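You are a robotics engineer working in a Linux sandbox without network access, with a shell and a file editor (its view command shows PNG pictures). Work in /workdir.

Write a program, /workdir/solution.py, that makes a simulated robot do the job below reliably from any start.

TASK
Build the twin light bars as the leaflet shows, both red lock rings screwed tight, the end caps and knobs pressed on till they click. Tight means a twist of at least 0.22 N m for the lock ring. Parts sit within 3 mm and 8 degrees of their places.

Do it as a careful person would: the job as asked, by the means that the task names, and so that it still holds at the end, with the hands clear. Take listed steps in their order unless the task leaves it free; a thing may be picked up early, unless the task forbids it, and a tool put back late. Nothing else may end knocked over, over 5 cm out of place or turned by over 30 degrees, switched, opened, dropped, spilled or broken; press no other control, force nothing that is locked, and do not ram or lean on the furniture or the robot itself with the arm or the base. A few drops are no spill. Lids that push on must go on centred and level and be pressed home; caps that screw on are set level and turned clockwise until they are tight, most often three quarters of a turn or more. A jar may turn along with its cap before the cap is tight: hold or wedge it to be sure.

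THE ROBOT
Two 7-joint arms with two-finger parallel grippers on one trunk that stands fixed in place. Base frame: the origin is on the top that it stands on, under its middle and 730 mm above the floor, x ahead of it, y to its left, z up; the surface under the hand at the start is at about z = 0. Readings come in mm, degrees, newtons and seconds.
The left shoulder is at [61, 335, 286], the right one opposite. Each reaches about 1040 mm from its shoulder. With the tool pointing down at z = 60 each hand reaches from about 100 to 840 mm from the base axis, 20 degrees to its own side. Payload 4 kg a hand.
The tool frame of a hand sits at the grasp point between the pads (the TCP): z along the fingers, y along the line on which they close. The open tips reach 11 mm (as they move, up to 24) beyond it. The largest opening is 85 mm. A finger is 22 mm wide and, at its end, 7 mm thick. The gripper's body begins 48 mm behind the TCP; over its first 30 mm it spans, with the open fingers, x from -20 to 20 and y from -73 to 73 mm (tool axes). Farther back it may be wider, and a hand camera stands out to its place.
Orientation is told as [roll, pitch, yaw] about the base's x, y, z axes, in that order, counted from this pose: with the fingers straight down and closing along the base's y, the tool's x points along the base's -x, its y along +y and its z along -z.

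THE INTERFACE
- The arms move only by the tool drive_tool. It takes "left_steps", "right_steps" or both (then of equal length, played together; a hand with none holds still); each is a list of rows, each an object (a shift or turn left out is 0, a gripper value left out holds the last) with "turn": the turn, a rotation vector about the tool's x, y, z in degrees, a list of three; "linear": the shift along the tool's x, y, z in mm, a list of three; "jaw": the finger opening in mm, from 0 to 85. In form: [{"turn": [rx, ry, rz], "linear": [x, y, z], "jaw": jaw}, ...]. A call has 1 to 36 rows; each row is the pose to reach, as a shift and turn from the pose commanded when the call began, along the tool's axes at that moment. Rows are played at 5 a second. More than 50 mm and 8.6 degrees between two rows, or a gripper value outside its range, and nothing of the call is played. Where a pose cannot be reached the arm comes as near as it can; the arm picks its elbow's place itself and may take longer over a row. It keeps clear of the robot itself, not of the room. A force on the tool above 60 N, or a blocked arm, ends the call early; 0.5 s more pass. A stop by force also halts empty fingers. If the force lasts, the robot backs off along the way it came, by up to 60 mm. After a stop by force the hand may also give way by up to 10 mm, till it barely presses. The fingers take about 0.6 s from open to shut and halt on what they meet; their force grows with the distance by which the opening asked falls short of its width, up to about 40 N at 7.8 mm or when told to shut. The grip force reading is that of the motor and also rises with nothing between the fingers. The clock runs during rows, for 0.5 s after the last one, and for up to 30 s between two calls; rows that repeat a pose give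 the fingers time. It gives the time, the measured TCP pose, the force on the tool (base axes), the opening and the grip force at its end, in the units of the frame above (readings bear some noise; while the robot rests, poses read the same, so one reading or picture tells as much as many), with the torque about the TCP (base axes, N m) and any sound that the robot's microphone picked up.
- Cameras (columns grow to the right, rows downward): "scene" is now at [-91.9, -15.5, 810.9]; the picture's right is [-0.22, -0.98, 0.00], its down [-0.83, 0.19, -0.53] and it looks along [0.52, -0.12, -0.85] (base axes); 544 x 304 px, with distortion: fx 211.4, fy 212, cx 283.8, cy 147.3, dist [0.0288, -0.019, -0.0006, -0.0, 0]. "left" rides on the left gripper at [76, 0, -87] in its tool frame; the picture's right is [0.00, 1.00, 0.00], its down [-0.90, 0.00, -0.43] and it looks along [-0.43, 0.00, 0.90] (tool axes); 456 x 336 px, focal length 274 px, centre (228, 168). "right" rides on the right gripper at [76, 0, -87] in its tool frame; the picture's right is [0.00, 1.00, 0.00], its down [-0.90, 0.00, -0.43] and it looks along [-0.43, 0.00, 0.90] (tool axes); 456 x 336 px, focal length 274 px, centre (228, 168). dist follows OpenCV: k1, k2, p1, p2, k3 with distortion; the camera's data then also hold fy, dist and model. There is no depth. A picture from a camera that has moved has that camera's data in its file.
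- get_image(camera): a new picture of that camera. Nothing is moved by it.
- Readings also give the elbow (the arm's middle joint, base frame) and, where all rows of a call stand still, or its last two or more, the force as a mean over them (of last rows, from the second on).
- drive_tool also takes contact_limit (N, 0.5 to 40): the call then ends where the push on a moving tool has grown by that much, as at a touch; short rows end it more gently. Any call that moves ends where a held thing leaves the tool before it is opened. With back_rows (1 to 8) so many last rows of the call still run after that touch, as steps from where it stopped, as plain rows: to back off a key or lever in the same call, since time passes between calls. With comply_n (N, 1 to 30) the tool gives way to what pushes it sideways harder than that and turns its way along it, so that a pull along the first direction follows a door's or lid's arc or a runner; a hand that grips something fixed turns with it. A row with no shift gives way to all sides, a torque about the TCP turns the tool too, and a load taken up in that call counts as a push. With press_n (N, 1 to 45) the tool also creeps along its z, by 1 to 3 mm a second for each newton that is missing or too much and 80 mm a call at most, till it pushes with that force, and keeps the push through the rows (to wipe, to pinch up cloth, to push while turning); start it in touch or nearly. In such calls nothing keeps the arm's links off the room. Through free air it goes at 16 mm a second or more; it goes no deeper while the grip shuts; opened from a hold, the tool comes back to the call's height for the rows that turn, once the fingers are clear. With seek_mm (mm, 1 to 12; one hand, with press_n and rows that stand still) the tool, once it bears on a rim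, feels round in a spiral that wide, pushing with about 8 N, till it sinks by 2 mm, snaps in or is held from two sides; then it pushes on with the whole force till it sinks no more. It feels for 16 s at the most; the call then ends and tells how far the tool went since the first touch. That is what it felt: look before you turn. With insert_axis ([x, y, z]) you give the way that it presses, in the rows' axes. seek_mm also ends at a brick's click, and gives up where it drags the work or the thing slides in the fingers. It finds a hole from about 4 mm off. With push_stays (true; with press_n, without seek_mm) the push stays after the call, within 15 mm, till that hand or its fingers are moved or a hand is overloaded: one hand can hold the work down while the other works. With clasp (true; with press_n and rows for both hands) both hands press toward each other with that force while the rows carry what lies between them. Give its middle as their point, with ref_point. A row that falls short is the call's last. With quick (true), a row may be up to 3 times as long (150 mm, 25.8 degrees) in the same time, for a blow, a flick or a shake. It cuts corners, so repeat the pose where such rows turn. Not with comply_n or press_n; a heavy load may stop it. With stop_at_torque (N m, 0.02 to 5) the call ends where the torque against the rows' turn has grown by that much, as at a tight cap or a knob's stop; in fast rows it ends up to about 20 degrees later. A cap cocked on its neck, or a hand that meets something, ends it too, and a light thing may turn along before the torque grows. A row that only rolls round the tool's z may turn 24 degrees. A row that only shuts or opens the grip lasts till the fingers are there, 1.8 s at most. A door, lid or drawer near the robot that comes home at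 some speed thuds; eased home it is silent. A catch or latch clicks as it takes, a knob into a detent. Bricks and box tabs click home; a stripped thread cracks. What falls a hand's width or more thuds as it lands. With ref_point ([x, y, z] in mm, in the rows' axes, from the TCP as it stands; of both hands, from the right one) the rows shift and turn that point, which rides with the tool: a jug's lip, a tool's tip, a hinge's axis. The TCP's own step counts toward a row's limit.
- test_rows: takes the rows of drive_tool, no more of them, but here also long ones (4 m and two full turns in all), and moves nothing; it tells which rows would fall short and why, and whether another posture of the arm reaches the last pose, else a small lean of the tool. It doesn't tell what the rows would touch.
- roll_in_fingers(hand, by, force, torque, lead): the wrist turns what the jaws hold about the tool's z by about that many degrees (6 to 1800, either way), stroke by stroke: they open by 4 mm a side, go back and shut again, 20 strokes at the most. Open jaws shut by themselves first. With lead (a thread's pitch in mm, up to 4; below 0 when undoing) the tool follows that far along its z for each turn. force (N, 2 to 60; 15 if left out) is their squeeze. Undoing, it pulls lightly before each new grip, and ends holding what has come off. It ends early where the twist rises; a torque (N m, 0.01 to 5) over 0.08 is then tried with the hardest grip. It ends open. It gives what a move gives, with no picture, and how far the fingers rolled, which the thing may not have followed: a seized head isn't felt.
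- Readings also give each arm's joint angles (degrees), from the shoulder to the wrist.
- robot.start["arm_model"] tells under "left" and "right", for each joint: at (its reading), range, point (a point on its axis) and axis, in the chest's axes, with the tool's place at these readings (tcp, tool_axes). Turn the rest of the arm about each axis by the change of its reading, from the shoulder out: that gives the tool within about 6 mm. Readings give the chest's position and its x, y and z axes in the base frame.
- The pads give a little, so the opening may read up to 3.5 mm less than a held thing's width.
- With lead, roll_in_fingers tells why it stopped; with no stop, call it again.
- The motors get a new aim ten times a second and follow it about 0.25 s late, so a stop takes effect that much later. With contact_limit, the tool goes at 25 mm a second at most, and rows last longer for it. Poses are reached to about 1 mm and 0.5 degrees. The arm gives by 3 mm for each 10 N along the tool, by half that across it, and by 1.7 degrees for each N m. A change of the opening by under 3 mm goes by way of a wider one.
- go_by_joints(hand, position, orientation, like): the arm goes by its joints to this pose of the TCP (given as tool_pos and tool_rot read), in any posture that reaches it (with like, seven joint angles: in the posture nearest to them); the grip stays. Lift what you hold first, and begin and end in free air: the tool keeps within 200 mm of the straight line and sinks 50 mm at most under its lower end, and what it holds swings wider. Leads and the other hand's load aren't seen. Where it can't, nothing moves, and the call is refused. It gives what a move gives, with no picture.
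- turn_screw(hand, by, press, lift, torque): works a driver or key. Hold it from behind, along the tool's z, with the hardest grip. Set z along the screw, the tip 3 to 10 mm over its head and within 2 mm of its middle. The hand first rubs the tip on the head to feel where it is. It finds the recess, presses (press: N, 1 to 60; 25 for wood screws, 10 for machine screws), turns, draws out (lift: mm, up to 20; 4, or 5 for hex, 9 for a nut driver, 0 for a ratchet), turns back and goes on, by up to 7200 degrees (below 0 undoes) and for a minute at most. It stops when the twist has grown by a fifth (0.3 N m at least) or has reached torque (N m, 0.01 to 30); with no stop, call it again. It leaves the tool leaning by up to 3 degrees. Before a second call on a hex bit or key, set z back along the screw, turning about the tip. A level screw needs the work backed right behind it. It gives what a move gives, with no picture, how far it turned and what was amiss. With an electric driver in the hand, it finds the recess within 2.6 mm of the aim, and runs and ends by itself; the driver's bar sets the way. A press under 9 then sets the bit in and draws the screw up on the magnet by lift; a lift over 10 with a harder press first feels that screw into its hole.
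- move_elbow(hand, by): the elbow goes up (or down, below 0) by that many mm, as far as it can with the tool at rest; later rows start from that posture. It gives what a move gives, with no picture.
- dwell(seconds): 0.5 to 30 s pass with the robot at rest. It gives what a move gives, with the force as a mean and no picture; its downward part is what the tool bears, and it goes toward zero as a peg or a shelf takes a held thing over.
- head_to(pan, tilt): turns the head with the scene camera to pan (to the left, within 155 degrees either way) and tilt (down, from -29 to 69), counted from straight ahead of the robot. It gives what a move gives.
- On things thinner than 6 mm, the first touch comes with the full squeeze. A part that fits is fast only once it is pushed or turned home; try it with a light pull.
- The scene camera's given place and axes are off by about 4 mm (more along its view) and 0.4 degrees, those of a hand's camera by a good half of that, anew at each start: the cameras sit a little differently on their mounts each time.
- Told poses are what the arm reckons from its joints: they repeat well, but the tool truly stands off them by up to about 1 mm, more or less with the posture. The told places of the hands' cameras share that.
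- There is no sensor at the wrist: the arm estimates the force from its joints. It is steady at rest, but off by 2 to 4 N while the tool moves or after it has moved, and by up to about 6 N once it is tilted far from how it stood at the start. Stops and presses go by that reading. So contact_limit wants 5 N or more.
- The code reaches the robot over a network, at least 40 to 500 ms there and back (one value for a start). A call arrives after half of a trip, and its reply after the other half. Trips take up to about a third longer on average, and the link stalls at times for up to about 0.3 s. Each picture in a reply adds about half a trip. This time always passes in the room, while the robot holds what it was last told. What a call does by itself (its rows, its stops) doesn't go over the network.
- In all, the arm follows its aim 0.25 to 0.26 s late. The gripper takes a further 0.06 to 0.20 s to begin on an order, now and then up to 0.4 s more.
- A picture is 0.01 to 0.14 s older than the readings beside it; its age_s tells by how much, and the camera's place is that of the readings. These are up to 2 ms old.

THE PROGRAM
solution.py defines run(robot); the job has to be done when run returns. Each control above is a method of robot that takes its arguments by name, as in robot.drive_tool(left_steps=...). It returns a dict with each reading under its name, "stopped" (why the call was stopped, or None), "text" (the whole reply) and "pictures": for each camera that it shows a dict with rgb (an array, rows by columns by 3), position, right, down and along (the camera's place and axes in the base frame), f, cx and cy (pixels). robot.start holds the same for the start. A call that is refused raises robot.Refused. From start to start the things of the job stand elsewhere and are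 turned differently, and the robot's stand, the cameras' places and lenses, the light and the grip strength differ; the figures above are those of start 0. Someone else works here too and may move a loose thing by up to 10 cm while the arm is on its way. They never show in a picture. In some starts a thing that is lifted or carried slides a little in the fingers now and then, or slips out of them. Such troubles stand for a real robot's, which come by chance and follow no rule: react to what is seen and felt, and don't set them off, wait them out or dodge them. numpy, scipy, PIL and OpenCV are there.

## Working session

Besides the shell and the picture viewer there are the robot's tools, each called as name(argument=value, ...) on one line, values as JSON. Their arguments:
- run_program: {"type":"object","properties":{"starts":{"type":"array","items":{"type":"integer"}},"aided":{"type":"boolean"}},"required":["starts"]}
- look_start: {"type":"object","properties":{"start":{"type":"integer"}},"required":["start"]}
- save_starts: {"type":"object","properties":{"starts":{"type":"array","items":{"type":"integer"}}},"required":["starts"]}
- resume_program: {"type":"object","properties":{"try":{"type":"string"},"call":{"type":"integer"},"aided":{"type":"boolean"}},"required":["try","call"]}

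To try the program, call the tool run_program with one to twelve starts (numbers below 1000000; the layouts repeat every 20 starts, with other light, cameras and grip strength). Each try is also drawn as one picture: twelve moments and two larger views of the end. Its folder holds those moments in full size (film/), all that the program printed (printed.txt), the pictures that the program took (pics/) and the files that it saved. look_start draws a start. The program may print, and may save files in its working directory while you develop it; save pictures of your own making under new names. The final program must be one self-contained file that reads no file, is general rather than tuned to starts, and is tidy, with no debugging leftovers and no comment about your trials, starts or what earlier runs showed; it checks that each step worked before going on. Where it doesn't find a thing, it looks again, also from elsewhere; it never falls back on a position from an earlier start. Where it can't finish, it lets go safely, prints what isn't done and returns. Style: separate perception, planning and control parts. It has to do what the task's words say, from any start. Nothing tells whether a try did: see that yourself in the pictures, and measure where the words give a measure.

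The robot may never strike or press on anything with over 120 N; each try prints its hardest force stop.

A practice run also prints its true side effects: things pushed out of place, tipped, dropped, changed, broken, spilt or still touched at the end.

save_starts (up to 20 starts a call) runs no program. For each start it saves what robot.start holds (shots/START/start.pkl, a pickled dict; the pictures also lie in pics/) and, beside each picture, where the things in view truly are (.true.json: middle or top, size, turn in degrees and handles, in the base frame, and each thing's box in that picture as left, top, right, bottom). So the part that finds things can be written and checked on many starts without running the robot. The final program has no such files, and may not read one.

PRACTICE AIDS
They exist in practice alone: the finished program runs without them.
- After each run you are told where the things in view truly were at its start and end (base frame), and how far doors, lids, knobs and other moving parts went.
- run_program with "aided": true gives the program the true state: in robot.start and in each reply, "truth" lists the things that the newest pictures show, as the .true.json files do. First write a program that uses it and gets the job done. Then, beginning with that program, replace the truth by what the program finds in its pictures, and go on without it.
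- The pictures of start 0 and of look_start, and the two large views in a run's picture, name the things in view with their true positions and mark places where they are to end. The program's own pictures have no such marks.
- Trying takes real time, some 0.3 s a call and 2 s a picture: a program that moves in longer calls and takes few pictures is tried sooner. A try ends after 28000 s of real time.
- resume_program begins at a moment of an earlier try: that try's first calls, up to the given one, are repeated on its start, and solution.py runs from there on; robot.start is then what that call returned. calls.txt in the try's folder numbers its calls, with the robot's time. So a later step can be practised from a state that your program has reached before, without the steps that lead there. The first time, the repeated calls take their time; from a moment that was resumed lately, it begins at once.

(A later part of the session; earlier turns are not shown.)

run_program(starts=[1,3,5,12,13,14,15], aided=true)

```text
start 1: the program ran to its end; ended at 2125 s after 997 calls; force stops 0; side effects: none; picture: runs/022_start1/film.png
truly, at the start (base frame, mm): light bar plinth middle [307.0, 20.0, 24.0], turned -90.0 degrees; foot adapter middle [434.0, -96.0, 13.0], turned -97.0 degrees; light stick middle [584.0, 255.0, 54.0], turned 5.0 degrees; diffuser tube middle [204.0, 135.0, 39.0], turned -161.0 degrees; light stick middle [355.0, 198.0, 54.0], turned 141.0 degrees; diffuser tube middle [183.0, 228.0, 39.0], turned -139.0 degrees; foot adapter middle [102.0, -185.0, 13.0], turned 149.0 degrees; light stick middle [431.0, 26.0, 54.0], turned -43.0 degrees; diffuser tube middle [405.0, 134.0, 39.0], turned -26.0 degrees; light stick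 middle [350.0, -274.0, 54.0], turned 156.0 degrees; diffuser tube middle [159.0, -29.0, 39.0], turned 39.0 degrees; battery pack middle [122.0, 37.0, 15.0], turned 162.0 degrees; lock ring middle [465.0, 211.0, 8.0], turned -29.0 degrees; end cap middle [337.0, 291.0, 10.0], turned 15.0 degrees; blue knob middle [455.0, -34.0, 8.0], turned -70.0 degrees; lock ring middle [414.0, -191.0, 8.0], turned -13.0 degrees
truly, at the end (base frame, mm): light bar plinth middle [307.0, 19.0, 24.0], turned -90.0 degrees; light stick middle [307.0, -75.0, 204.0], turned 0.0 degrees; diffuser tube middle [307.0, -75.0, 205.0], turned -25.0 degrees; light stick middle [308.0, 114.0, 108.0], turned -90.0 degrees; diffuser tube middle [307.0, 113.0, 205.0], turned -160.0 degrees; light stick middle [307.0, -76.0, 108.0], turned 0.0 degrees; diffuser tube middle [307.0, 113.0, 109.0], turned -37.0 degrees; light stick middle [307.0, 113.0, 204.0], turned -90.0 degrees; diffuser tube middle [306.0, -75.0, 109.0], turned 48.0 degrees; battery pack middle [324.0, 19.0, 27.0], turned 90.0 degrees; lock ring middle [308.0, 114.0, 39.0], turned 20.0 degrees; end cap middle [307.0, -75.0, 256.0], turned -36.0 degrees; blue knob middle [282.0, 47.0, 37.0], turned -51.0 degrees; lock ring middle [307.0, -76.0, 39.0], turned 3.0 degrees; end cap middle [307.0, 113.0, 256.0], turned 65.0 degrees; white knob middle [282.0, -9.0, 37.0], turned -76.0 degrees
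Setback: the battery pack slipped out of the fingers.
Setback: the foot adapter is not where it was.
Setback: the lock ring slipped out of the fingers.
Setback: the light stick slipped out of the fingers.
Setback: the light stick slipped out of the fingers.
Setback: the light stick slipped out of the fingers.
Setback: the diffuser tube slipped out of the fingers.
Setback: the end cap slipped out of the fingers.
The twin light bars are built.

start 3: the program ran to its end; ended at 1645 s after 679 calls; force stops 0; side effects: none; picture: runs/022_start3/film.png
truly, at the start (base frame, mm): light bar plinth middle [348.0, -97.0, 24.0], turned -91.0 degrees; foot adapter middle [231.0, 152.0, 13.0], turned 164.0 degrees; light stick middle [484.0, -156.0, 54.0], turned -31.0 degrees; diffuser tube middle [429.0, 64.0, 39.0], turned -8.0 degrees; light stick middle [144.0, -9.0, 54.0], turned -48.0 degrees; diffuser tube middle [486.0, -18.0, 39.0], turned -176.0 degrees; foot adapter middle [441.0, -278.0, 13.0], turned 61.0 degrees; light stick middle [435.0, -143.0, 54.0], turned -1.0 degrees; diffuser tube middle [257.0, -167.0, 39.0], turned 71.0 degrees; light stick middle [403.0, -419.0, 54.0], turned 60.0 degrees; diffuser tube middle [204.0, -249.0, 39.0], turned -165.0 degrees; battery pack middle [99.0, 84.0, 15.0], turned 99.0 degrees; lock ring middle [220.0, 81.0, 8.0], turned -133.0 degrees; end cap middle [211.0, -52.0, 10.0], turned 112.0 degrees; blue knob middle [484.0, -218.0, 8.0], turned -174.0 degrees; lock ring middle [275.0, -333.0, 8.0], turned -40.0 degrees
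truly, at the end (base frame, mm): light bar plinth middle [348.0, -97.0, 24.0], turned -91.0 degrees; foot adapter middle [350.0, -2.0, 53.0], turned 179.0 degrees; diffuser tube middle [349.0, -1.0, 109.0], turned -19.0 degrees; light stick middle [350.0, -2.0, 108.0], turned -1.0 degrees; diffuser tube middle [350.0, -2.0, 205.0], turned -168.0 degrees; diffuser tube middle [345.0, -191.0, 109.0], turned 140.0 degrees; diffuser tube middle [346.0, -190.0, 205.0], turned -147.0 degrees; battery pack middle [365.0, -97.0, 27.0], turned -91.0 degrees; lock ring middle [350.0, -2.0, 39.0], turned -169.0 degrees; end cap middle [350.0, -2.0, 256.0], turned -159.0 degrees; blue knob middle [323.0, -68.0, 37.0], turned -159.0 degrees; lock ring middle [346.0, -192.0, 39.0], turned -29.0 degrees; end cap middle [346.0, -191.0, 256.0], turned -26.0 degrees; white knob middle [322.0, -124.0, 37.0], turned -23.0 degrees; side grip middle [490.0, 400.0, 45.0], turned -90.0 degrees; video lamp middle [412.0, 390.0, 26.0], turned -90.0 degrees
truly, parts that move: light switch rocker turns from -7 (shut) to 7 (open) degrees: 7 at the start, 7 to 7 on the way, 7 at the end
Setback: the blue knob slipped out of the fingers.
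Setback: the light stick slipped out of the fingers.
Setback: the diffuser tube slipped out of the fingers.
Setback: the end cap slipped out of the fingers.
The twin light bars are built.

start 5: the program ran to its end; ended at 2055 s after 824 calls; force stops 0; side effects: none; picture: runs/022_start5/film.png
truly, at the start (base frame, mm): light bar plinth middle [338.0, -11.0, 24.0], turned -90.0 degrees; foot adapter middle [470.0, 50.0, 13.0], turned 55.0 degrees; light stick middle [232.0, 87.0, 54.0], turned 71.0 degrees; diffuser tube middle [312.0, 235.0, 39.0], turned -166.0 degrees; light stick middle [439.0, 113.0, 54.0], turned -87.0 degrees; diffuser tube middle [476.0, 243.0, 39.0], turned -53.0 degrees; foot adapter middle [310.0, -211.0, 13.0], turned -18.0 degrees; light stick middle [435.0, -365.0, 54.0], turned -31.0 degrees; diffuser tube middle [378.0, -195.0, 39.0], turned -179.0 degrees; light stick middle [481.0, -85.0, 54.0], turned 4.0 degrees; diffuser tube middle [250.0, -252.0, 39.0], turned 177.0 degrees; battery pack middle [128.0, 205.0, 15.0], turned 91.0 degrees; lock ring middle [437.0, 174.0, 8.0], turned 99.0 degrees; end cap middle [434.0, -1.0, 10.0], turned -94.0 degrees; blue knob middle [222.0, -150.0, 8.0], turned -168.0 degrees; lock ring middle [378.0, -260.0, 8.0], turned -52.0 degrees
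truly, at the end (base frame, mm): light bar plinth middle [338.0, -11.0, 24.0], turned -90.0 degrees; diffuser tube middle [340.0, 85.0, 205.0], turned -176.0 degrees; diffuser tube middle [339.0, 85.0, 109.0], turned -83.0 degrees; diffuser tube middle [338.0, -104.0, 109.0], turned -159.0 degrees; diffuser tube middle [338.0, -105.0, 205.0], turned -172.0 degrees; battery pack middle [356.0, -11.0, 27.0], turned -91.0 degrees; lock ring middle [339.0, 84.0, 39.0], turned 161.0 degrees; end cap middle [340.0, 85.0, 256.0], turned -105.0 degrees; blue knob middle [314.0, 18.0, 37.0], turned 115.0 degrees; lock ring middle [338.0, -106.0, 39.0], turned -86.0 degrees; end cap middle [338.0, -105.0, 256.0], turned 171.0 degrees; white knob middle [313.0, -38.0, 37.0], turned 123.0 degrees; side grip middle [490.0, 500.0, 45.0], turned -90.0 degrees; side grip middle [490.0, 438.0, 45.0], turned -90.0 degrees; video lamp middle [412.0, 490.0, 26.0], turned -90.0 degrees; large sail middle [382.0, -615.0, 45.0], turned -90.0 degrees
Setback: the blue knob is not where it was.
Setback: the blue knob slipped out of the fingers.
Setback: the foot adapter slipped out of the fingers.
Setback: the lock ring slipped out of the fingers.
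Setback: the end cap slipped out of the fingers.
The twin light bars are built.

start 12: the program ran to its end; ended at 1691 s after 779 calls; force stops 0; side effects: none; picture: runs/022_start12/film.png
truly, at the start (base frame, mm): light bar plinth middle [342.0, 21.0, 24.0], turned -91.0 degrees; foot adapter middle [148.0, -197.0, 13.0], turned 123.0 degrees; light stick middle [475.0, -24.0, 54.0], turned 33.0 degrees; diffuser tube middle [186.0, 359.0, 39.0], turned -116.0 degrees; light stick middle [251.0, -23.0, 54.0], turned -123.0 degrees; diffuser tube middle [217.0, 76.0, 39.0], turned -72.0 degrees; foot adapter middle [427.0, 101.0, 13.0], turned 80.0 degrees; light stick middle [104.0, -127.0, 54.0], turned 168.0 degrees; diffuser tube middle [168.0, -267.0, 39.0], turned -115.0 degrees; light stick middle [445.0, -88.0, 54.0], turned -131.0 degrees; diffuser tube middle [256.0, -223.0, 39.0], turned -151.0 degrees; battery pack middle [107.0, 152.0, 15.0], turned 76.0 degrees; lock ring middle [458.0, 232.0, 8.0], turned 73.0 degrees; end cap middle [443.0, 46.0, 10.0], turned -131.0 degrees; blue knob middle [184.0, 184.0, 8.0], turned -152.0 degrees; lock ring middle [266.0, -374.0, 8.0], turned 174.0 degrees
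truly, at the end (base frame, mm): light bar plinth middle [342.0, 21.0, 24.0], turned -91.0 degrees; light stick middle [344.0, 116.0, 204.0], turned 89.0 degrees; diffuser tube middle [341.0, -75.0, 205.0], turned -96.0 degrees; light stick middle [344.0, 116.0, 108.0], turned 178.0 degrees; diffuser tube middle [344.0, 116.0, 109.0], turned -123.0 degrees; diffuser tube middle [345.0, 115.0, 205.0], turned -137.0 degrees; diffuser tube middle [340.0, -75.0, 109.0], turned 137.0 degrees; battery pack middle [359.0, 20.0, 27.0], turned -91.0 degrees; lock ring middle [344.0, 116.0, 39.0], turned 6.0 degrees; end cap middle [344.0, 116.0, 256.0], turned -133.0 degrees; blue knob middle [318.0, 49.0, 37.0], turned 118.0 degrees; lock ring middle [340.0, -74.0, 39.0], turned -31.0 degrees; end cap middle [341.0, -75.0, 256.0], turned 96.0 degrees; white knob middle [317.0, -7.0, 37.0], turned -164.0 degrees; side grip middle [490.0, 500.0, 45.0], turned -90.0 degrees; side grip middle [490.0, 438.0, 45.0], turned -90.0 degrees
Setback: the battery pack slipped out of the fingers.
Setback: the white knob slipped out of the fingers.
Setback: the lock ring slipped out of the fingers.
Setback: the diffuser tube slipped out of the fingers.
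The twin light bars are built.

start 13: the program ran to its end; ended at 1699 s after 775 calls; force stops 0; side effects: none; picture: runs/022_start13/film.png
truly, at the start (base frame, mm): light bar plinth middle [424.0, -29.0, 24.0], turned -91.0 degrees; foot adapter middle [276.0, -93.0, 13.0], turned -22.0 degrees; light stick middle [209.0, 193.0, 54.0], turned -32.0 degrees; diffuser tube middle [440.0, 193.0, 39.0], turned -139.0 degrees; light stick middle [352.0, 254.0, 54.0], turned -74.0 degrees; diffuser tube middle [483.0, 254.0, 39.0], turned -171.0 degrees; foot adapter middle [260.0, -296.0, 13.0], turned 30.0 degrees; light stick middle [510.0, -282.0, 54.0], turned -118.0 degrees; diffuser tube middle [368.0, -245.0, 39.0], turned -31.0 degrees; light stick middle [285.0, -171.0, 54.0], turned 171.0 degrees; diffuser tube middle [344.0, -84.0, 39.0], turned -100.0 degrees; battery pack middle [282.0, 108.0, 15.0], turned 151.0 degrees; lock ring middle [172.0, 320.0, 8.0], turned -113.0 degrees; end cap middle [248.0, 267.0, 10.0], turned -38.0 degrees; blue knob middle [215.0, 107.0, 8.0], turned 67.0 degrees; lock ring middle [424.0, -358.0, 8.0], turned -69.0 degrees
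truly, at the end (base frame, mm): light bar plinth middle [424.0, -29.0, 24.0], turned -91.0 degrees; light stick middle [426.0, 66.0, 204.0], turned -1.0 degrees; diffuser tube middle [425.0, 66.0, 109.0], turned 162.0 degrees; light stick middle [426.0, 66.0, 108.0], turned -92.0 degrees; diffuser tube middle [425.0, 67.0, 205.0], turned 167.0 degrees; light stick middle [422.0, -124.0, 204.0], turned 89.0 degrees; diffuser tube middle [422.0, -124.0, 205.0], turned -22.0 degrees; light stick middle [422.0, -125.0, 108.0], turned 89.0 degrees; diffuser tube middle [422.0, -124.0, 109.0], turned -11.0 degrees; battery pack middle [441.0, -30.0, 27.0], turned 89.0 degrees; lock ring middle [422.0, -124.0, 39.0], turned 42.0 degrees; end cap middle [422.0, -124.0, 256.0], turned -78.0 degrees; blue knob middle [400.0, -1.0, 37.0], turned 8.0 degrees; lock ring middle [426.0, 66.0, 39.0], turned -39.0 degrees; end cap middle [426.0, 66.0, 256.0], turned -19.0 degrees; white knob middle [398.0, -57.0, 37.0], turned -50.0 degrees
Setback: the battery pack slipped out of the fingers.
Setback: the white knob slipped out of the fingers.
Setback: the diffuser tube slipped out of the fingers.
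Setback: the light stick slipped out of the fingers.
The twin light bars are built.

start 14: the program ran to its end; ended at 2738 s after 1031 calls; force stops 0; side effects: none; picture: runs/022_start14/film.png
truly, at the start (base frame, mm): light bar plinth middle [349.0, 38.0, 24.0], turned 66.0 degrees; foot adapter middle [344.0, 306.0, 13.0], turned -142.0 degrees; light stick middle [285.0, 277.0, 54.0], turned -47.0 degrees; diffuser tube middle [421.0, 223.0, 39.0], turned 91.0 degrees; light stick middle [31.0, 188.0, 54.0], turned 128.0 degrees; diffuser tube middle [192.0, 160.0, 39.0], turned 2.0 degrees; foot adapter middle [140.0, -58.0, 13.0], turned -76.0 degrees; light stick middle [116.0, 63.0, 54.0], turned -122.0 degrees; diffuser tube middle [156.0, -245.0, 39.0], turned 0.0 degrees; light stick middle [404.0, -159.0, 54.0], turned 14.0 degrees; diffuser tube middle [173.0, -325.0, 39.0], turned -41.0 degrees; battery pack middle [193.0, -122.0, 15.0], turned 178.0 degrees; lock ring middle [218.0, 228.0, 8.0], turned 0.0 degrees; end cap middle [117.0, 207.0, 10.0], turned -173.0 degrees; blue knob middle [199.0, 33.0, 8.0], turned -21.0 degrees; lock ring middle [302.0, -224.0, 8.0], turned 159.0 degrees
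truly, at the end (base frame, mm): light bar plinth middle [349.0, 38.0, 24.0], turned 66.0 degrees; foot adapter middle [344.0, 306.0, 13.0], turned -142.0 degrees; light stick middle [285.0, 277.0, 54.0], turned -47.0 degrees; diffuser tube middle [421.0, 223.0, 39.0], turned 91.0 degrees; light stick middle [31.0, 188.0, 54.0], turned 128.0 degrees; diffuser tube middle [192.0, 160.0, 39.0], turned 2.0 degrees; foot adapter middle [140.0, -58.0, 13.0], turned -76.0 degrees; light stick middle [116.0, 63.0, 54.0], turned -122.0 degrees; diffuser tube middle [156.0, -245.0, 39.0], turned 0.0 degrees; light stick middle [404.0, -159.0, 54.0], turned 14.0 degrees; diffuser tube middle [173.0, -325.0, 39.0], turned -41.0 degrees; battery pack middle [328.0, 34.0, 37.0], turned 66.0 degrees; lock ring middle [218.0, 228.0, 8.0], turned 0.0 degrees; end cap middle [117.0, 207.0, 10.0], turned -173.0 degrees; blue knob middle [199.0, 33.0, 8.0], turned -21.0 degrees; lock ring middle [302.0, -224.0, 8.0], turned 159.0 degrees
Setback: the battery pack slipped out of the fingers.
Setback: no battery pack is found within reach.
Setback: the battery pack is not where it was.
Setback: no battery pack is found within reach.
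Setback: the battery pack is not where it was.
Setback: the battery pack is not where it was.
Setback: no battery pack is found within reach.
Setback: the battery pack is not where it was.
Setback: the battery pack is not where it was.
Setback: no battery pack is found within reach.
Setback: no battery pack is found within reach.
Setback: no battery pack is found within reach.
Setback: the battery pack is not where it was.
Setback: the battery pack is not where it was.
Setback: no battery pack is found within reach.
Setback: no battery pack is found within reach.
Setback: no battery pack is found within reach.
Setback: the battery pack is not where it was.
Setback: the battery pack is not where it was.
Setback: the battery pack is not where it was.
Not done: battery pack, white knob, blue knob, foot adapter, foot adapter, lock ring, lock ring, light stick, light stick, diffuser tube, diffuser tube, light stick, light stick, diffuser tube, diffuser tube, end cap, end cap.

start 15: the program ran to its end; ended at 2603 s after 1233 calls; force stops 0; side effects: none; picture: runs/022_start15/film.png
truly, at the start (base frame, mm): light bar plinth middle [340.0, 27.0, 24.0], turned -84.0 degrees; foot adapter middle [202.0, -90.0, 13.0], turned -62.0 degrees; light stick middle [194.0, 313.0, 54.0], turned -121.0 degrees; diffuser tube middle [177.0, 121.0, 39.0], turned 0.0 degrees; light stick middle [168.0, 231.0, 54.0], turned -41.0 degrees; diffuser tube middle [448.0, -91.0, 39.0], turned -117.0 degrees; foot adapter middle [175.0, -161.0, 13.0], turned -97.0 degrees; light stick middle [404.0, -155.0, 54.0], turned -10.0 degrees; diffuser tube middle [152.0, -211.0, 39.0], turned 166.0 degrees; light stick middle [263.0, -187.0, 54.0], turned -35.0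 degrees; diffuser tube middle [171.0, -369.0, 39.0], turned -152.0 degrees; battery pack middle [340.0, -197.0, 15.0], turned -94.0 degrees; lock ring middle [435.0, 246.0, 8.0], turned -99.0 degrees; end cap middle [466.0, 102.0, 10.0], turned -118.0 degrees; blue knob middle [451.0, -17.0, 8.0], turned -21.0 degrees; lock ring middle [482.0, -178.0, 8.0], turned 92.0 degrees
truly, at the end (base frame, mm): light bar plinth middle [341.0, 27.0, 24.0], turned -84.0 degrees; light stick middle [351.0, -68.0, 204.0], turned -174.0 degrees; diffuser tube middle [333.0, 121.0, 109.0], turned 106.0 degrees; diffuser tube middle [332.0, 121.0, 205.0], turned -132.0 degrees; light stick middle [332.0, 121.0, 204.0], turned 6.0 degrees; diffuser tube middle [351.0, -67.0, 109.0], turned -177.0 degrees; light stick middle [351.0, -68.0, 108.0], turned -85.0 degrees; diffuser tube middle [352.0, -68.0, 205.0], turned -26.0 degrees; battery pack middle [358.0, 29.0, 27.0], turned 96.0 degrees; lock ring middle [331.0, 121.0, 39.0], turned -127.0 degrees; end cap middle [332.0, 121.0, 256.0], turned -112.0 degrees; blue knob middle [313.0, 52.0, 37.0], turned 180.0 degrees; lock ring middle [351.0, -68.0, 39.0], turned 168.0 degrees; end cap middle [351.0, -68.0, 256.0], turned -24.0 degrees; white knob middle [319.0, -4.0, 37.0], turned 94.0 degrees; side grip middle [490.0, 500.0, 45.0], turned -90.0 degrees
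Setback: the battery pack slipped out of the fingers.
Setback: the battery pack slipped out of the fingers.
Setback: the battery pack slipped out of the fingers.
Setback: the battery pack slipped out of the fingers.
Setback: the white knob slipped out of the fingers.
Setback: the blue knob is not on its seat.
Setback: the blue knob is not where it was.
Setback: the diffuser tube slipped out of the fingers.
Setback: the diffuser tube slipped out of the fingers.
Setback: the right arm was held back.
Setback: the light stick slipped out of the fingers.
Setback: the seat of the diffuser tube is not seen.
The twin light bars are built.
```

```bash
cd /workdir/dev; ls; ls src; wc -l src/*; ls /workdir/runs | tail -30
```

```text
brief.sh
crop.py
dims.py
drop_hook.py
ed.py
env.py
kit0.py
lib0.py
lint.py
mech.py
mk.sh
mkdrop.sh
mont.py
moved.py
pv.py
show.py
show2.py
src
src_v1
stats.py
surv.py
t1.py
t10.py
t11.py
t12.py
t13.py
t14.py
t15.py
t16.py
t17.py
t18.py
t2.py
t3.py
t4.py
t5.py
t6.py
t7.py
t8.py
t9.py
tools.py
a_head.py
b_kit.py
c_fit.py
d_find.py
e_depth.py
f_reach.py
g_plan.py
h_arm.py
i_build.py
z_dev.py
  195 src/a_head.py
  164 src/b_kit.py
  215 src/c_fit.py
  168 src/d_find.py
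  249 src/e_depth.py
  102 src/f_reach.py
  293 src/g_plan.py
  136 src/h_arm.py
  378 src/i_build.py
   13 src/z_dev.py
 1913 total
016_start3
016_start9
017_start0
017_start1
017_start10
017_start11
017_start14
017_start17
017_start2
017_start4
017_start5
017_start6
017_start7
017_start8
018_start8
020_start9
021_start0
021_start17
021_start2
021_start4
021_start5
021_start6
021_start7
022_start1
022_start12
022_start13
022_start14
022_start15
022_start3
022_start5
```

```bash
cd /workdir/dev; cat src/a_head.py src/b_kit.py
```

```text
"""Builds the twin light bars: finds the kit, then fits its parts in the leaflet's order.

The file has four parts: the shapes of the kit and the hand, perception, planning
and control. Lengths are in mm, angles in degrees, and poses are 4x4 matrices.
"""
from contextlib import suppress
from copy import copy
from dataclasses import dataclass, replace
from functools import lru_cache, partial
from itertools import combinations, product

import cv2
import numpy as np
from scipy import ndimage
from scipy.spatial.transform import Rotation

# =============================================================================
# Shapes
# =============================================================================


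def pose_of(position=(0, 0, 0), turn=(0, 0, 0)):
    """The pose at a position, turned by a rotation vector."""
    pose = np.eye(4)
    pose[:3, :3] = cv2.Rodrigues(np.radians(np.asarray(turn, float)))[0]
    pose[:3, 3] = position
    return pose


def upright(x=0.0, y=0.0, z=0.0, yaw=0.0):
    return pose_of((x, y, z), (0, 0, yaw))


def shifted(pose, shift):
    return pose_of(shift) @ pose


def raised(pose, height):
    return shifted(pose, (0, 0, height))


def inverse(pose):
    return np.linalg.inv(pose)


def carry(pose, points):
    """Points given in a pose's frame, or in those of a stack of poses, in the frame outside."""
    return np.asarray(points, float) @ np.swapaxes(pose[..., :3, :3], -1, -2) + (
        pose[:3, 3] if pose.ndim == 2 else pose[:, None, :3, 3])


def turn_of(pose):
    return Rotation.from_matrix(pose[:3, :3]).as_rotvec(degrees=True)


def yaw_of(pose):
    return np.degrees(np.arctan2(pose[1, 0], pose[0, 0]))


def lean_of(pose):
    """The angle between a pose's z axis and the vertical."""
    return np.degrees(np.arccos(np.clip(pose[2, 2], -1, 1)))


def wrapped(angle, period=360.0):
    return (angle + period / 2) % period - period / 2


def length(vectors):
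    return np.linalg.norm(vectors, axis=-1)


def angle_between(a, b):
    return np.degrees(np.arccos(np.clip(((a[:3, :3] * b[:3, :3]).sum() - 1) / 2, -1, 1)))


def turned_about(point, turn):
    """The motion that turns by a rotation vector about a point."""
    return pose_of(point, turn) @ pose_of(np.negative(point))


def apart(a, b):
    """The level distance between two poses."""
    return length(a[:2, 3] - b[:2, 3])


def circle(radius, z, at=(0, 0)):
    count = 36 if radius > 8 else 12
    angles = np.arange(count) * 2 * np.pi / count
    radius = radius / np.sqrt(np.cos(np.pi / count))
    return np.c_[at[0] + radius * np.cos(angles), at[1] + radius * np.sin(angles), np.full(count, z)]


def rectangle(size_x, size_y, z, at=(0, 0)):
    corners = np.array([[1, -1], [1, 1], [-1, 1], [-1, -1]]) * [size_x / 2, size_y / 2]
    return np.c_[corners + at, np.full(4, z)]


def square(size, z, at=(0, 0)):
    return rectangle(size, size, z, at)


class Solid:
    """A convex body, lofted through level outlines from the lowest to the highest."""

    def __init__(self, *outlines):
        self.outlines = np.array(outlines, float)
        self.corners = self.outlines.reshape(-1, 3)
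        lower, upper = self.outlines[:-1], self.outlines[1:]
        sides = np.cross(np.roll(lower, -1, axis=1) - lower, upper - lower)
        self.sides = sides / length(sides)[..., None]
        self.normals = np.vstack([self.sides.reshape(-1, 3), [[0, 0, -1], [0, 0, 1]]])
        anchors = np.vstack([lower.reshape(-1, 3), lower[0, :1], upper[-1, :1]])
        self.offsets = (self.normals * anchors).sum(1)

    def edges(self):
        """Yields each edge's two ends and the normals of the two faces that meet there."""
        count = self.outlines.shape[1]
        flat = np.tile([0.0, 0, 1], (1, count, 1))
        faces = np.concatenate([-flat, self.sides, flat])
        for level, i in product(range(len(self.outlines)), range(count)):
            ring = self.outlines[level]
            yield ring[i], ring[(i + 1) % count], faces[level, i], faces[level + 1, i]
            if level:
                yield self.outlines[level - 1, i], ring[i], faces[level, i - 1], faces[level, i]

    def contains(self, points):
        return (points @ self.normals.T < self.offsets).all(-1)

    def hides(self, points, eye):
        """Which of the points this body hides from the eye."""
        outside = points @ self.normals.T - self.offsets + 0.1
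        rate = (eye - points) @ self.normals.T
        crossing = -outside / np.where(np.abs(rate) < 1e-9, 1e-9, rate)
        enter = np.where(rate < 0, crossing, 0).max(1)
        leave = np.where(rate >= 0, crossing, 1).min(1)
        return enter < leave


class Shape:
    """Solids and flat marks, with points sampled along all their edges.

    A mark shows from the side from which it runs anticlockwise. An edge shows
    within the outline where its faces meet at the crease angle or more.
    """

    def __init__(self, solids, marks=(), crease=72, marks_only=False):
        self.solids, self.marks = list(solids), list(marks)
        self.corners = np.vstack([solid.corners for solid in self.solids])
        edges = [] if marks_only else [edge for solid in self.solids for edge in solid.edges()]
        for mark in self.marks:
            face = np.cross(mark[1] - mark[0], mark[2] - mark[1])
            edges += [(a, b, face, (0, 0, 0)) for a, b in zip(mark, np.roll(mark, -1, 0))]
        samples = []
        for start, end, face_a, face_b in edges:
            size = length(end - start)
            count = 1 if size < 3.2 else int(min(size, 2.2 * np.sqrt(size)))
            for share in (np.arange(count) + 0.8) / (count + 0.6):
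                samples.append((start + share * (end - start), (end - start) / size, face_a, face_b))
        self.points, self.tangents, self.face_a, self.face_b = np.array(samples).transpose(1, 0, 2)
        self.sharp = (self.face_a * self.face_b).sum(1) < np.cos(np.radians(crease))

    def visible_edges(self, eye):
        """The points and directions of the outline and the creases that the eye sees."""
        sight = eye - self.points
        front_a, front_b = (self.face_a * sight).sum(1) > 0, (self.face_b * sight).sum(1) > 0
        index = np.flatnonzero((front_a != front_b) | (front_a & self.sharp))
        for solid in self.solids:
            index = index[~solid.hides(self.points[index], eye)]
        return self.points[index], self.tangents[index]

    def placed(self, pose):
        solids = [Solid(*carry(pose, solid.outlines)) for solid in self.solids]
        return Shape(solids, [carry(pose, mark) for mark in self.marks])

    def __add__(self, other):
        return Shape(self.solids + other.solids, self.marks + other.marks)


def turned_body(*profile, at=(0, 0)):
    return Solid(*(circle(radius, z, at) for radius, z in profile))


def square_body(*profile, at=(0, 0)):
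    return Solid(*(square(size, z, at) for size, z in profile))


def box(xs, ys, zs):
    return np.array(list(product(xs, ys, zs)), float)


def wire_points(hulls):
    """Points along the lines between the corners of each hull."""
    pairs = [pair for hull in hulls for pair in combinations(hull, 2)]
    return np.vstack([np.linspace(a, b, int(length(a - b) / 5) + 2) for a, b in pairs])


@dataclass(eq=False)
class Kind:
    """A sort of part. Its frame lies in the middle of its base, with z up as it is fitted."""
    name: str
    shape: Shape
    patches: list  # (colour, points) that tell it from other things, the most telling first
    clarity: float  # the score that it reaches at least where it is plainly seen
    symmetry: int = 0  # the turn about z after which it is the same; 0 where it is round
    width: float = 0  # between the pads, in the usual grip
    grip_height: float = 0  # of the TCP over the base, in the usual grip
    holds: tuple = ()  # (height, yaw, width) of all places where it can be pinched across its axis
    entry: float = 0  # how far it goes down from the top of its peg or well
    clicks: bool = False

    @property
    def height(self):
        return self.shape.corners[:, 2].max()

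    @property
    def middle(self):
        return np.array([0, 0, self.height / 2])

    @property
    def anchor(self):
        """The middle of its most telling patch."""
        return self.patches[0][1].mean(0)

    @property
    def extent(self):
        """How far it reaches from its anchor."""
        return length(self.shape.corners - self.anchor).max()


def dots(radius, *heights, at=(0, 0)):
    return np.vstack([circle(1, z) * (radius, radius, 1) + (*at, 0) for z in heights])


STUDS = ((-95, 0), (95, 0))
BLUE_SHAFT, WHITE_SHAFT, WELL = (-28, -25), (28, -25), (0, 17)
DECK = 28
PEG = Shape([square_body((7.8, 14), (7.8, 23.6), (5.2, 26))], crease=15)

PLINTH = Kind(
    "plinth",
    Shape([Solid(rectangle(259, 89.2, 1.4), rectangle(259, 89.2, 26.7), rectangle(256.4, 86.6, DECK))]
          + [turned_body((13.65, DECK), (13.65, 39.8), at=at) for at in STUDS]
          + [square_body((5.9, 39.8), (5.9, 45.3), (3.6, 47), at=at) for at in STUDS]
          + [turned_body((3, DECK), (3, 37.5), (2, 39), at=at) for at in (BLUE_SHAFT, WHITE_SHAFT)],
          [circle(12.7, DECK, BLUE_SHAFT), circle(12.7, DECK, WHITE_SHAFT), rectangle(56.6, 36.6, DECK, WELL)]),
    [("blue", dots(8, DECK, at=BLUE_SHAFT))]
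    + [("dark", dots(3, DECK, at=corner[:2])) for corner in rectangle(236, 68, DECK)]
    + [("pale", dots(8, DECK, at=WHITE_SHAFT))],
    clarity=0.2, symmetry=360)
BATTERY = Kind(
    "battery pack",
    Shape([Solid(rectangle(51, 31, 0), rectangle(56, 36, 2.8), rectangle(56, 36, 28.7), rectangle(53.4, 33.4, 30))],
          [rectangle(2.5, 20, 30, (x, 0)) for x in (-10, 10)]),
    [("yellow", box((-24, -15, 15, 24), (-14, 0, 14), (4, 26)))],
    clarity=0.55, symmetry=360, width=36, grip_height=41, entry=16,
    holds=tuple((z, yaw, 56 if yaw % 180 else 36) for z in (8, 15, 22) for yaw in (0, 90, 180, 270)))
WHITE_KNOB = Kind(
    "white knob",
    Shape([turned_body((9.9, 0), (9.9, 14.8), (8.8, 16))], [circle(3.1, 0)[::-1]]),
    [("white", dots(5, 12))],
    clarity=0.48, width=19.6, grip_height=27, entry=10, clicks=True, holds=((1.5, 0, 19.6), (14.5, 0, 19.6)))
BLUE_KNOB = replace(WHITE_KNOB, name="blue knob", patches=[("blue", dots(7, 3, 13))], clarity=0.58)
ADAPTER = Kind(
    "foot adapter",
    Shape([turned_body((12.9, 0), (12.9, 3.1)), turned_body((10.5, 3.1), (10.5, 12.6), (9.4, 14)), *PEG.solids]),
    [("brass", dots(2.5, 18, 23)), ("pale", dots(9, 12))],
    clarity=0.4, symmetry=90, width=20.8, grip_height=28.5, entry=7, holds=((3, 0, 25.8),))
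RING = Kind(
    "lock ring",
    Shape([turned_body((18.8, 0), (18.8, 16))], [circle(10.8, 16), circle(13.8, 0)[::-1]]),
    [("red", dots(16, 3, 13))],
    clarity=0.48, width=37.6, grip_height=25, entry=35, holds=((1, 0, 37.6), (8, 0, 37.6), (15, 0, 37.6)))
STICK = Kind(
    "light stick",
    Shape([turned_body((14, 0), (14, 16)), square_body((15.2, 16), (15.2, 91.6), (11.2, 95.8)),
           square_body((7.8, 95.8), (7.8, 105.6), (5.2, 108))]),
    [("brass", dots(2.5, 103)), ("black", dots(11, 11)), ("pale", dots(5, 35, 75))],
    clarity=0.36, symmetry=90, width=15.2, grip_height=95, entry=12, holds=((8, 0, 28), (55, 0, 15.2), (80, 0, 15.2)))
TUBE = Kind(
    "diffuser tube",
    Shape([turned_body((14, 0), (14, 78.5))], [circle(11, 78.5), circle(11, 0)[::-1]]),
    [("sky", dots(12, *np.linspace(3, 75.5, 6))[::2])],
    clarity=0.45, width=27.6, grip_height=75, entry=92, holds=((15, 0, 27.6), (39, 0, 27.6), (63, 0, 27.6)))
CAP = Kind(
    "end cap",
    Shape([turned_body((14, 0), (14, 16), (11, 19))], [circle(5.7, 0)[::-1]]),
    [("black", dots(10, 4, 14))],
    clarity=0.55, width=27.6, grip_height=27, entry=12, clicks=True, holds=((1, 0, 27.6), (8, 0, 27.6), (15, 0, 27.6)))
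KINDS = (STICK, TUBE, BATTERY, RING, ADAPTER, CAP, BLUE_KNOB, WHITE_KNOB)


@dataclass(eq=False)
class Part:
    kind: Kind
    pose: np.ndarray

    def placed(self, pose):
        return Part(self.kind, pose @ self.pose)

    def hulls(self):
        return [carry(self.pose, solid.corners) for solid in self.kind.shape.solids]

    @property
    def middle(self):
        return carry(self.pose, self.kind.middle)

    @property
    def points(self):
        return carry(self.pose, self.kind.shape.points)

    @property
    def stands(self):
        """Whether it is upright on the table."""
        return lean_of(self.pose) < 9 and abs(self.pose[2, 3]) < 3.5


@dataclass(eq=False)
class Load(Part):
    """A part in the fingers, with its pose in the tool's frame and its width between the pads."""
    width: float


# Every part in its place on the plinth, in the leaflet's order.
TOWER = ((ADAPTER, 40), (RING, 31.2), (STICK, 54), (TUBE, 70), (STICK, 150), (TUBE, 166), (CAP, 246))
SEATS = ([Part(BATTERY, upright(*WELL, 12.3)), Part(WHITE_KNOB, upright(*WHITE_SHAFT, 29)),
          Part(BLUE_KNOB, upright(*BLUE_SHAFT, 29))] + [Part(kind, upright(*at, z)) for kind, z in TOWER for at in STUDS])
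THREAD_LENGTH, THREAD_LEAD, TIGHT_TWIST = 5.6, 2.0, 0.22
SEATED = 3.5

COLUMNS, COLUMN_RADIUS = np.array([(60, 330), (0, 0), (60, -330)]), 62
DOWN = np.diag([-1.0, 1, -1, 1])
CAMERA_MOUNT = pose_of((75.7, 0, -86.7), (0, -25.49, 0)) @ upright(yaw=90)
WIDE_OPEN = 85


def tip_reach(opening):
    """How far the fingertips stand beyond the TCP at this opening."""
    return np.interp(opening, (0, 20, 40, 60, 75, 85), (24.2, 23.8, 22.2, 18.8, 14.8, 11))


@lru_cache
def finger_hulls(opening):
    """The corners, in the tool's frame, of the fingertips and of the links behind them."""
    inner, tip = min(opening, WIDE_OPEN) / 2, tip_reach(opening)
    profiles = ((11, ((inner, tip), (inner + 8.5, tip), (inner + 13, tip - 42), (inner, tip - 42))),
                (15, ((inner + 3, tip - 37), (inner + 32, tip - 44), (68, tip - 100), (40, tip - 104))),
                (20, ((inner, tip - 47), (inner + 12, tip - 50), (32, -75), (0, -75))))
    return np.array([[(x, side * y, z) for x in (-half, half) for y, z in profile]
                     for half, profile in profiles for side in (1, -1)])


@lru_cache
def hand_points(opening):
    """Points over the fingers, the cameras and the wrist, in the tool's frame."""
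    housings = [box((63, 97), (-14, 14), (-114, -84)), box((36, 70), (-5, 5), (-125, -103)),
                box((-55, -30), (-19, 19), (-120, -84)), box((36, 70), (-46, 46), (-175, -146))]
    wrist = [circle(38 if z > -215 else 48, z) for z in range(-100, -340, -10)] + [circle(28, -100)]
    return np.unique(np.round(np.vstack([wire_points([*finger_hulls(opening), *housings]), *wrist])), axis=0)
```

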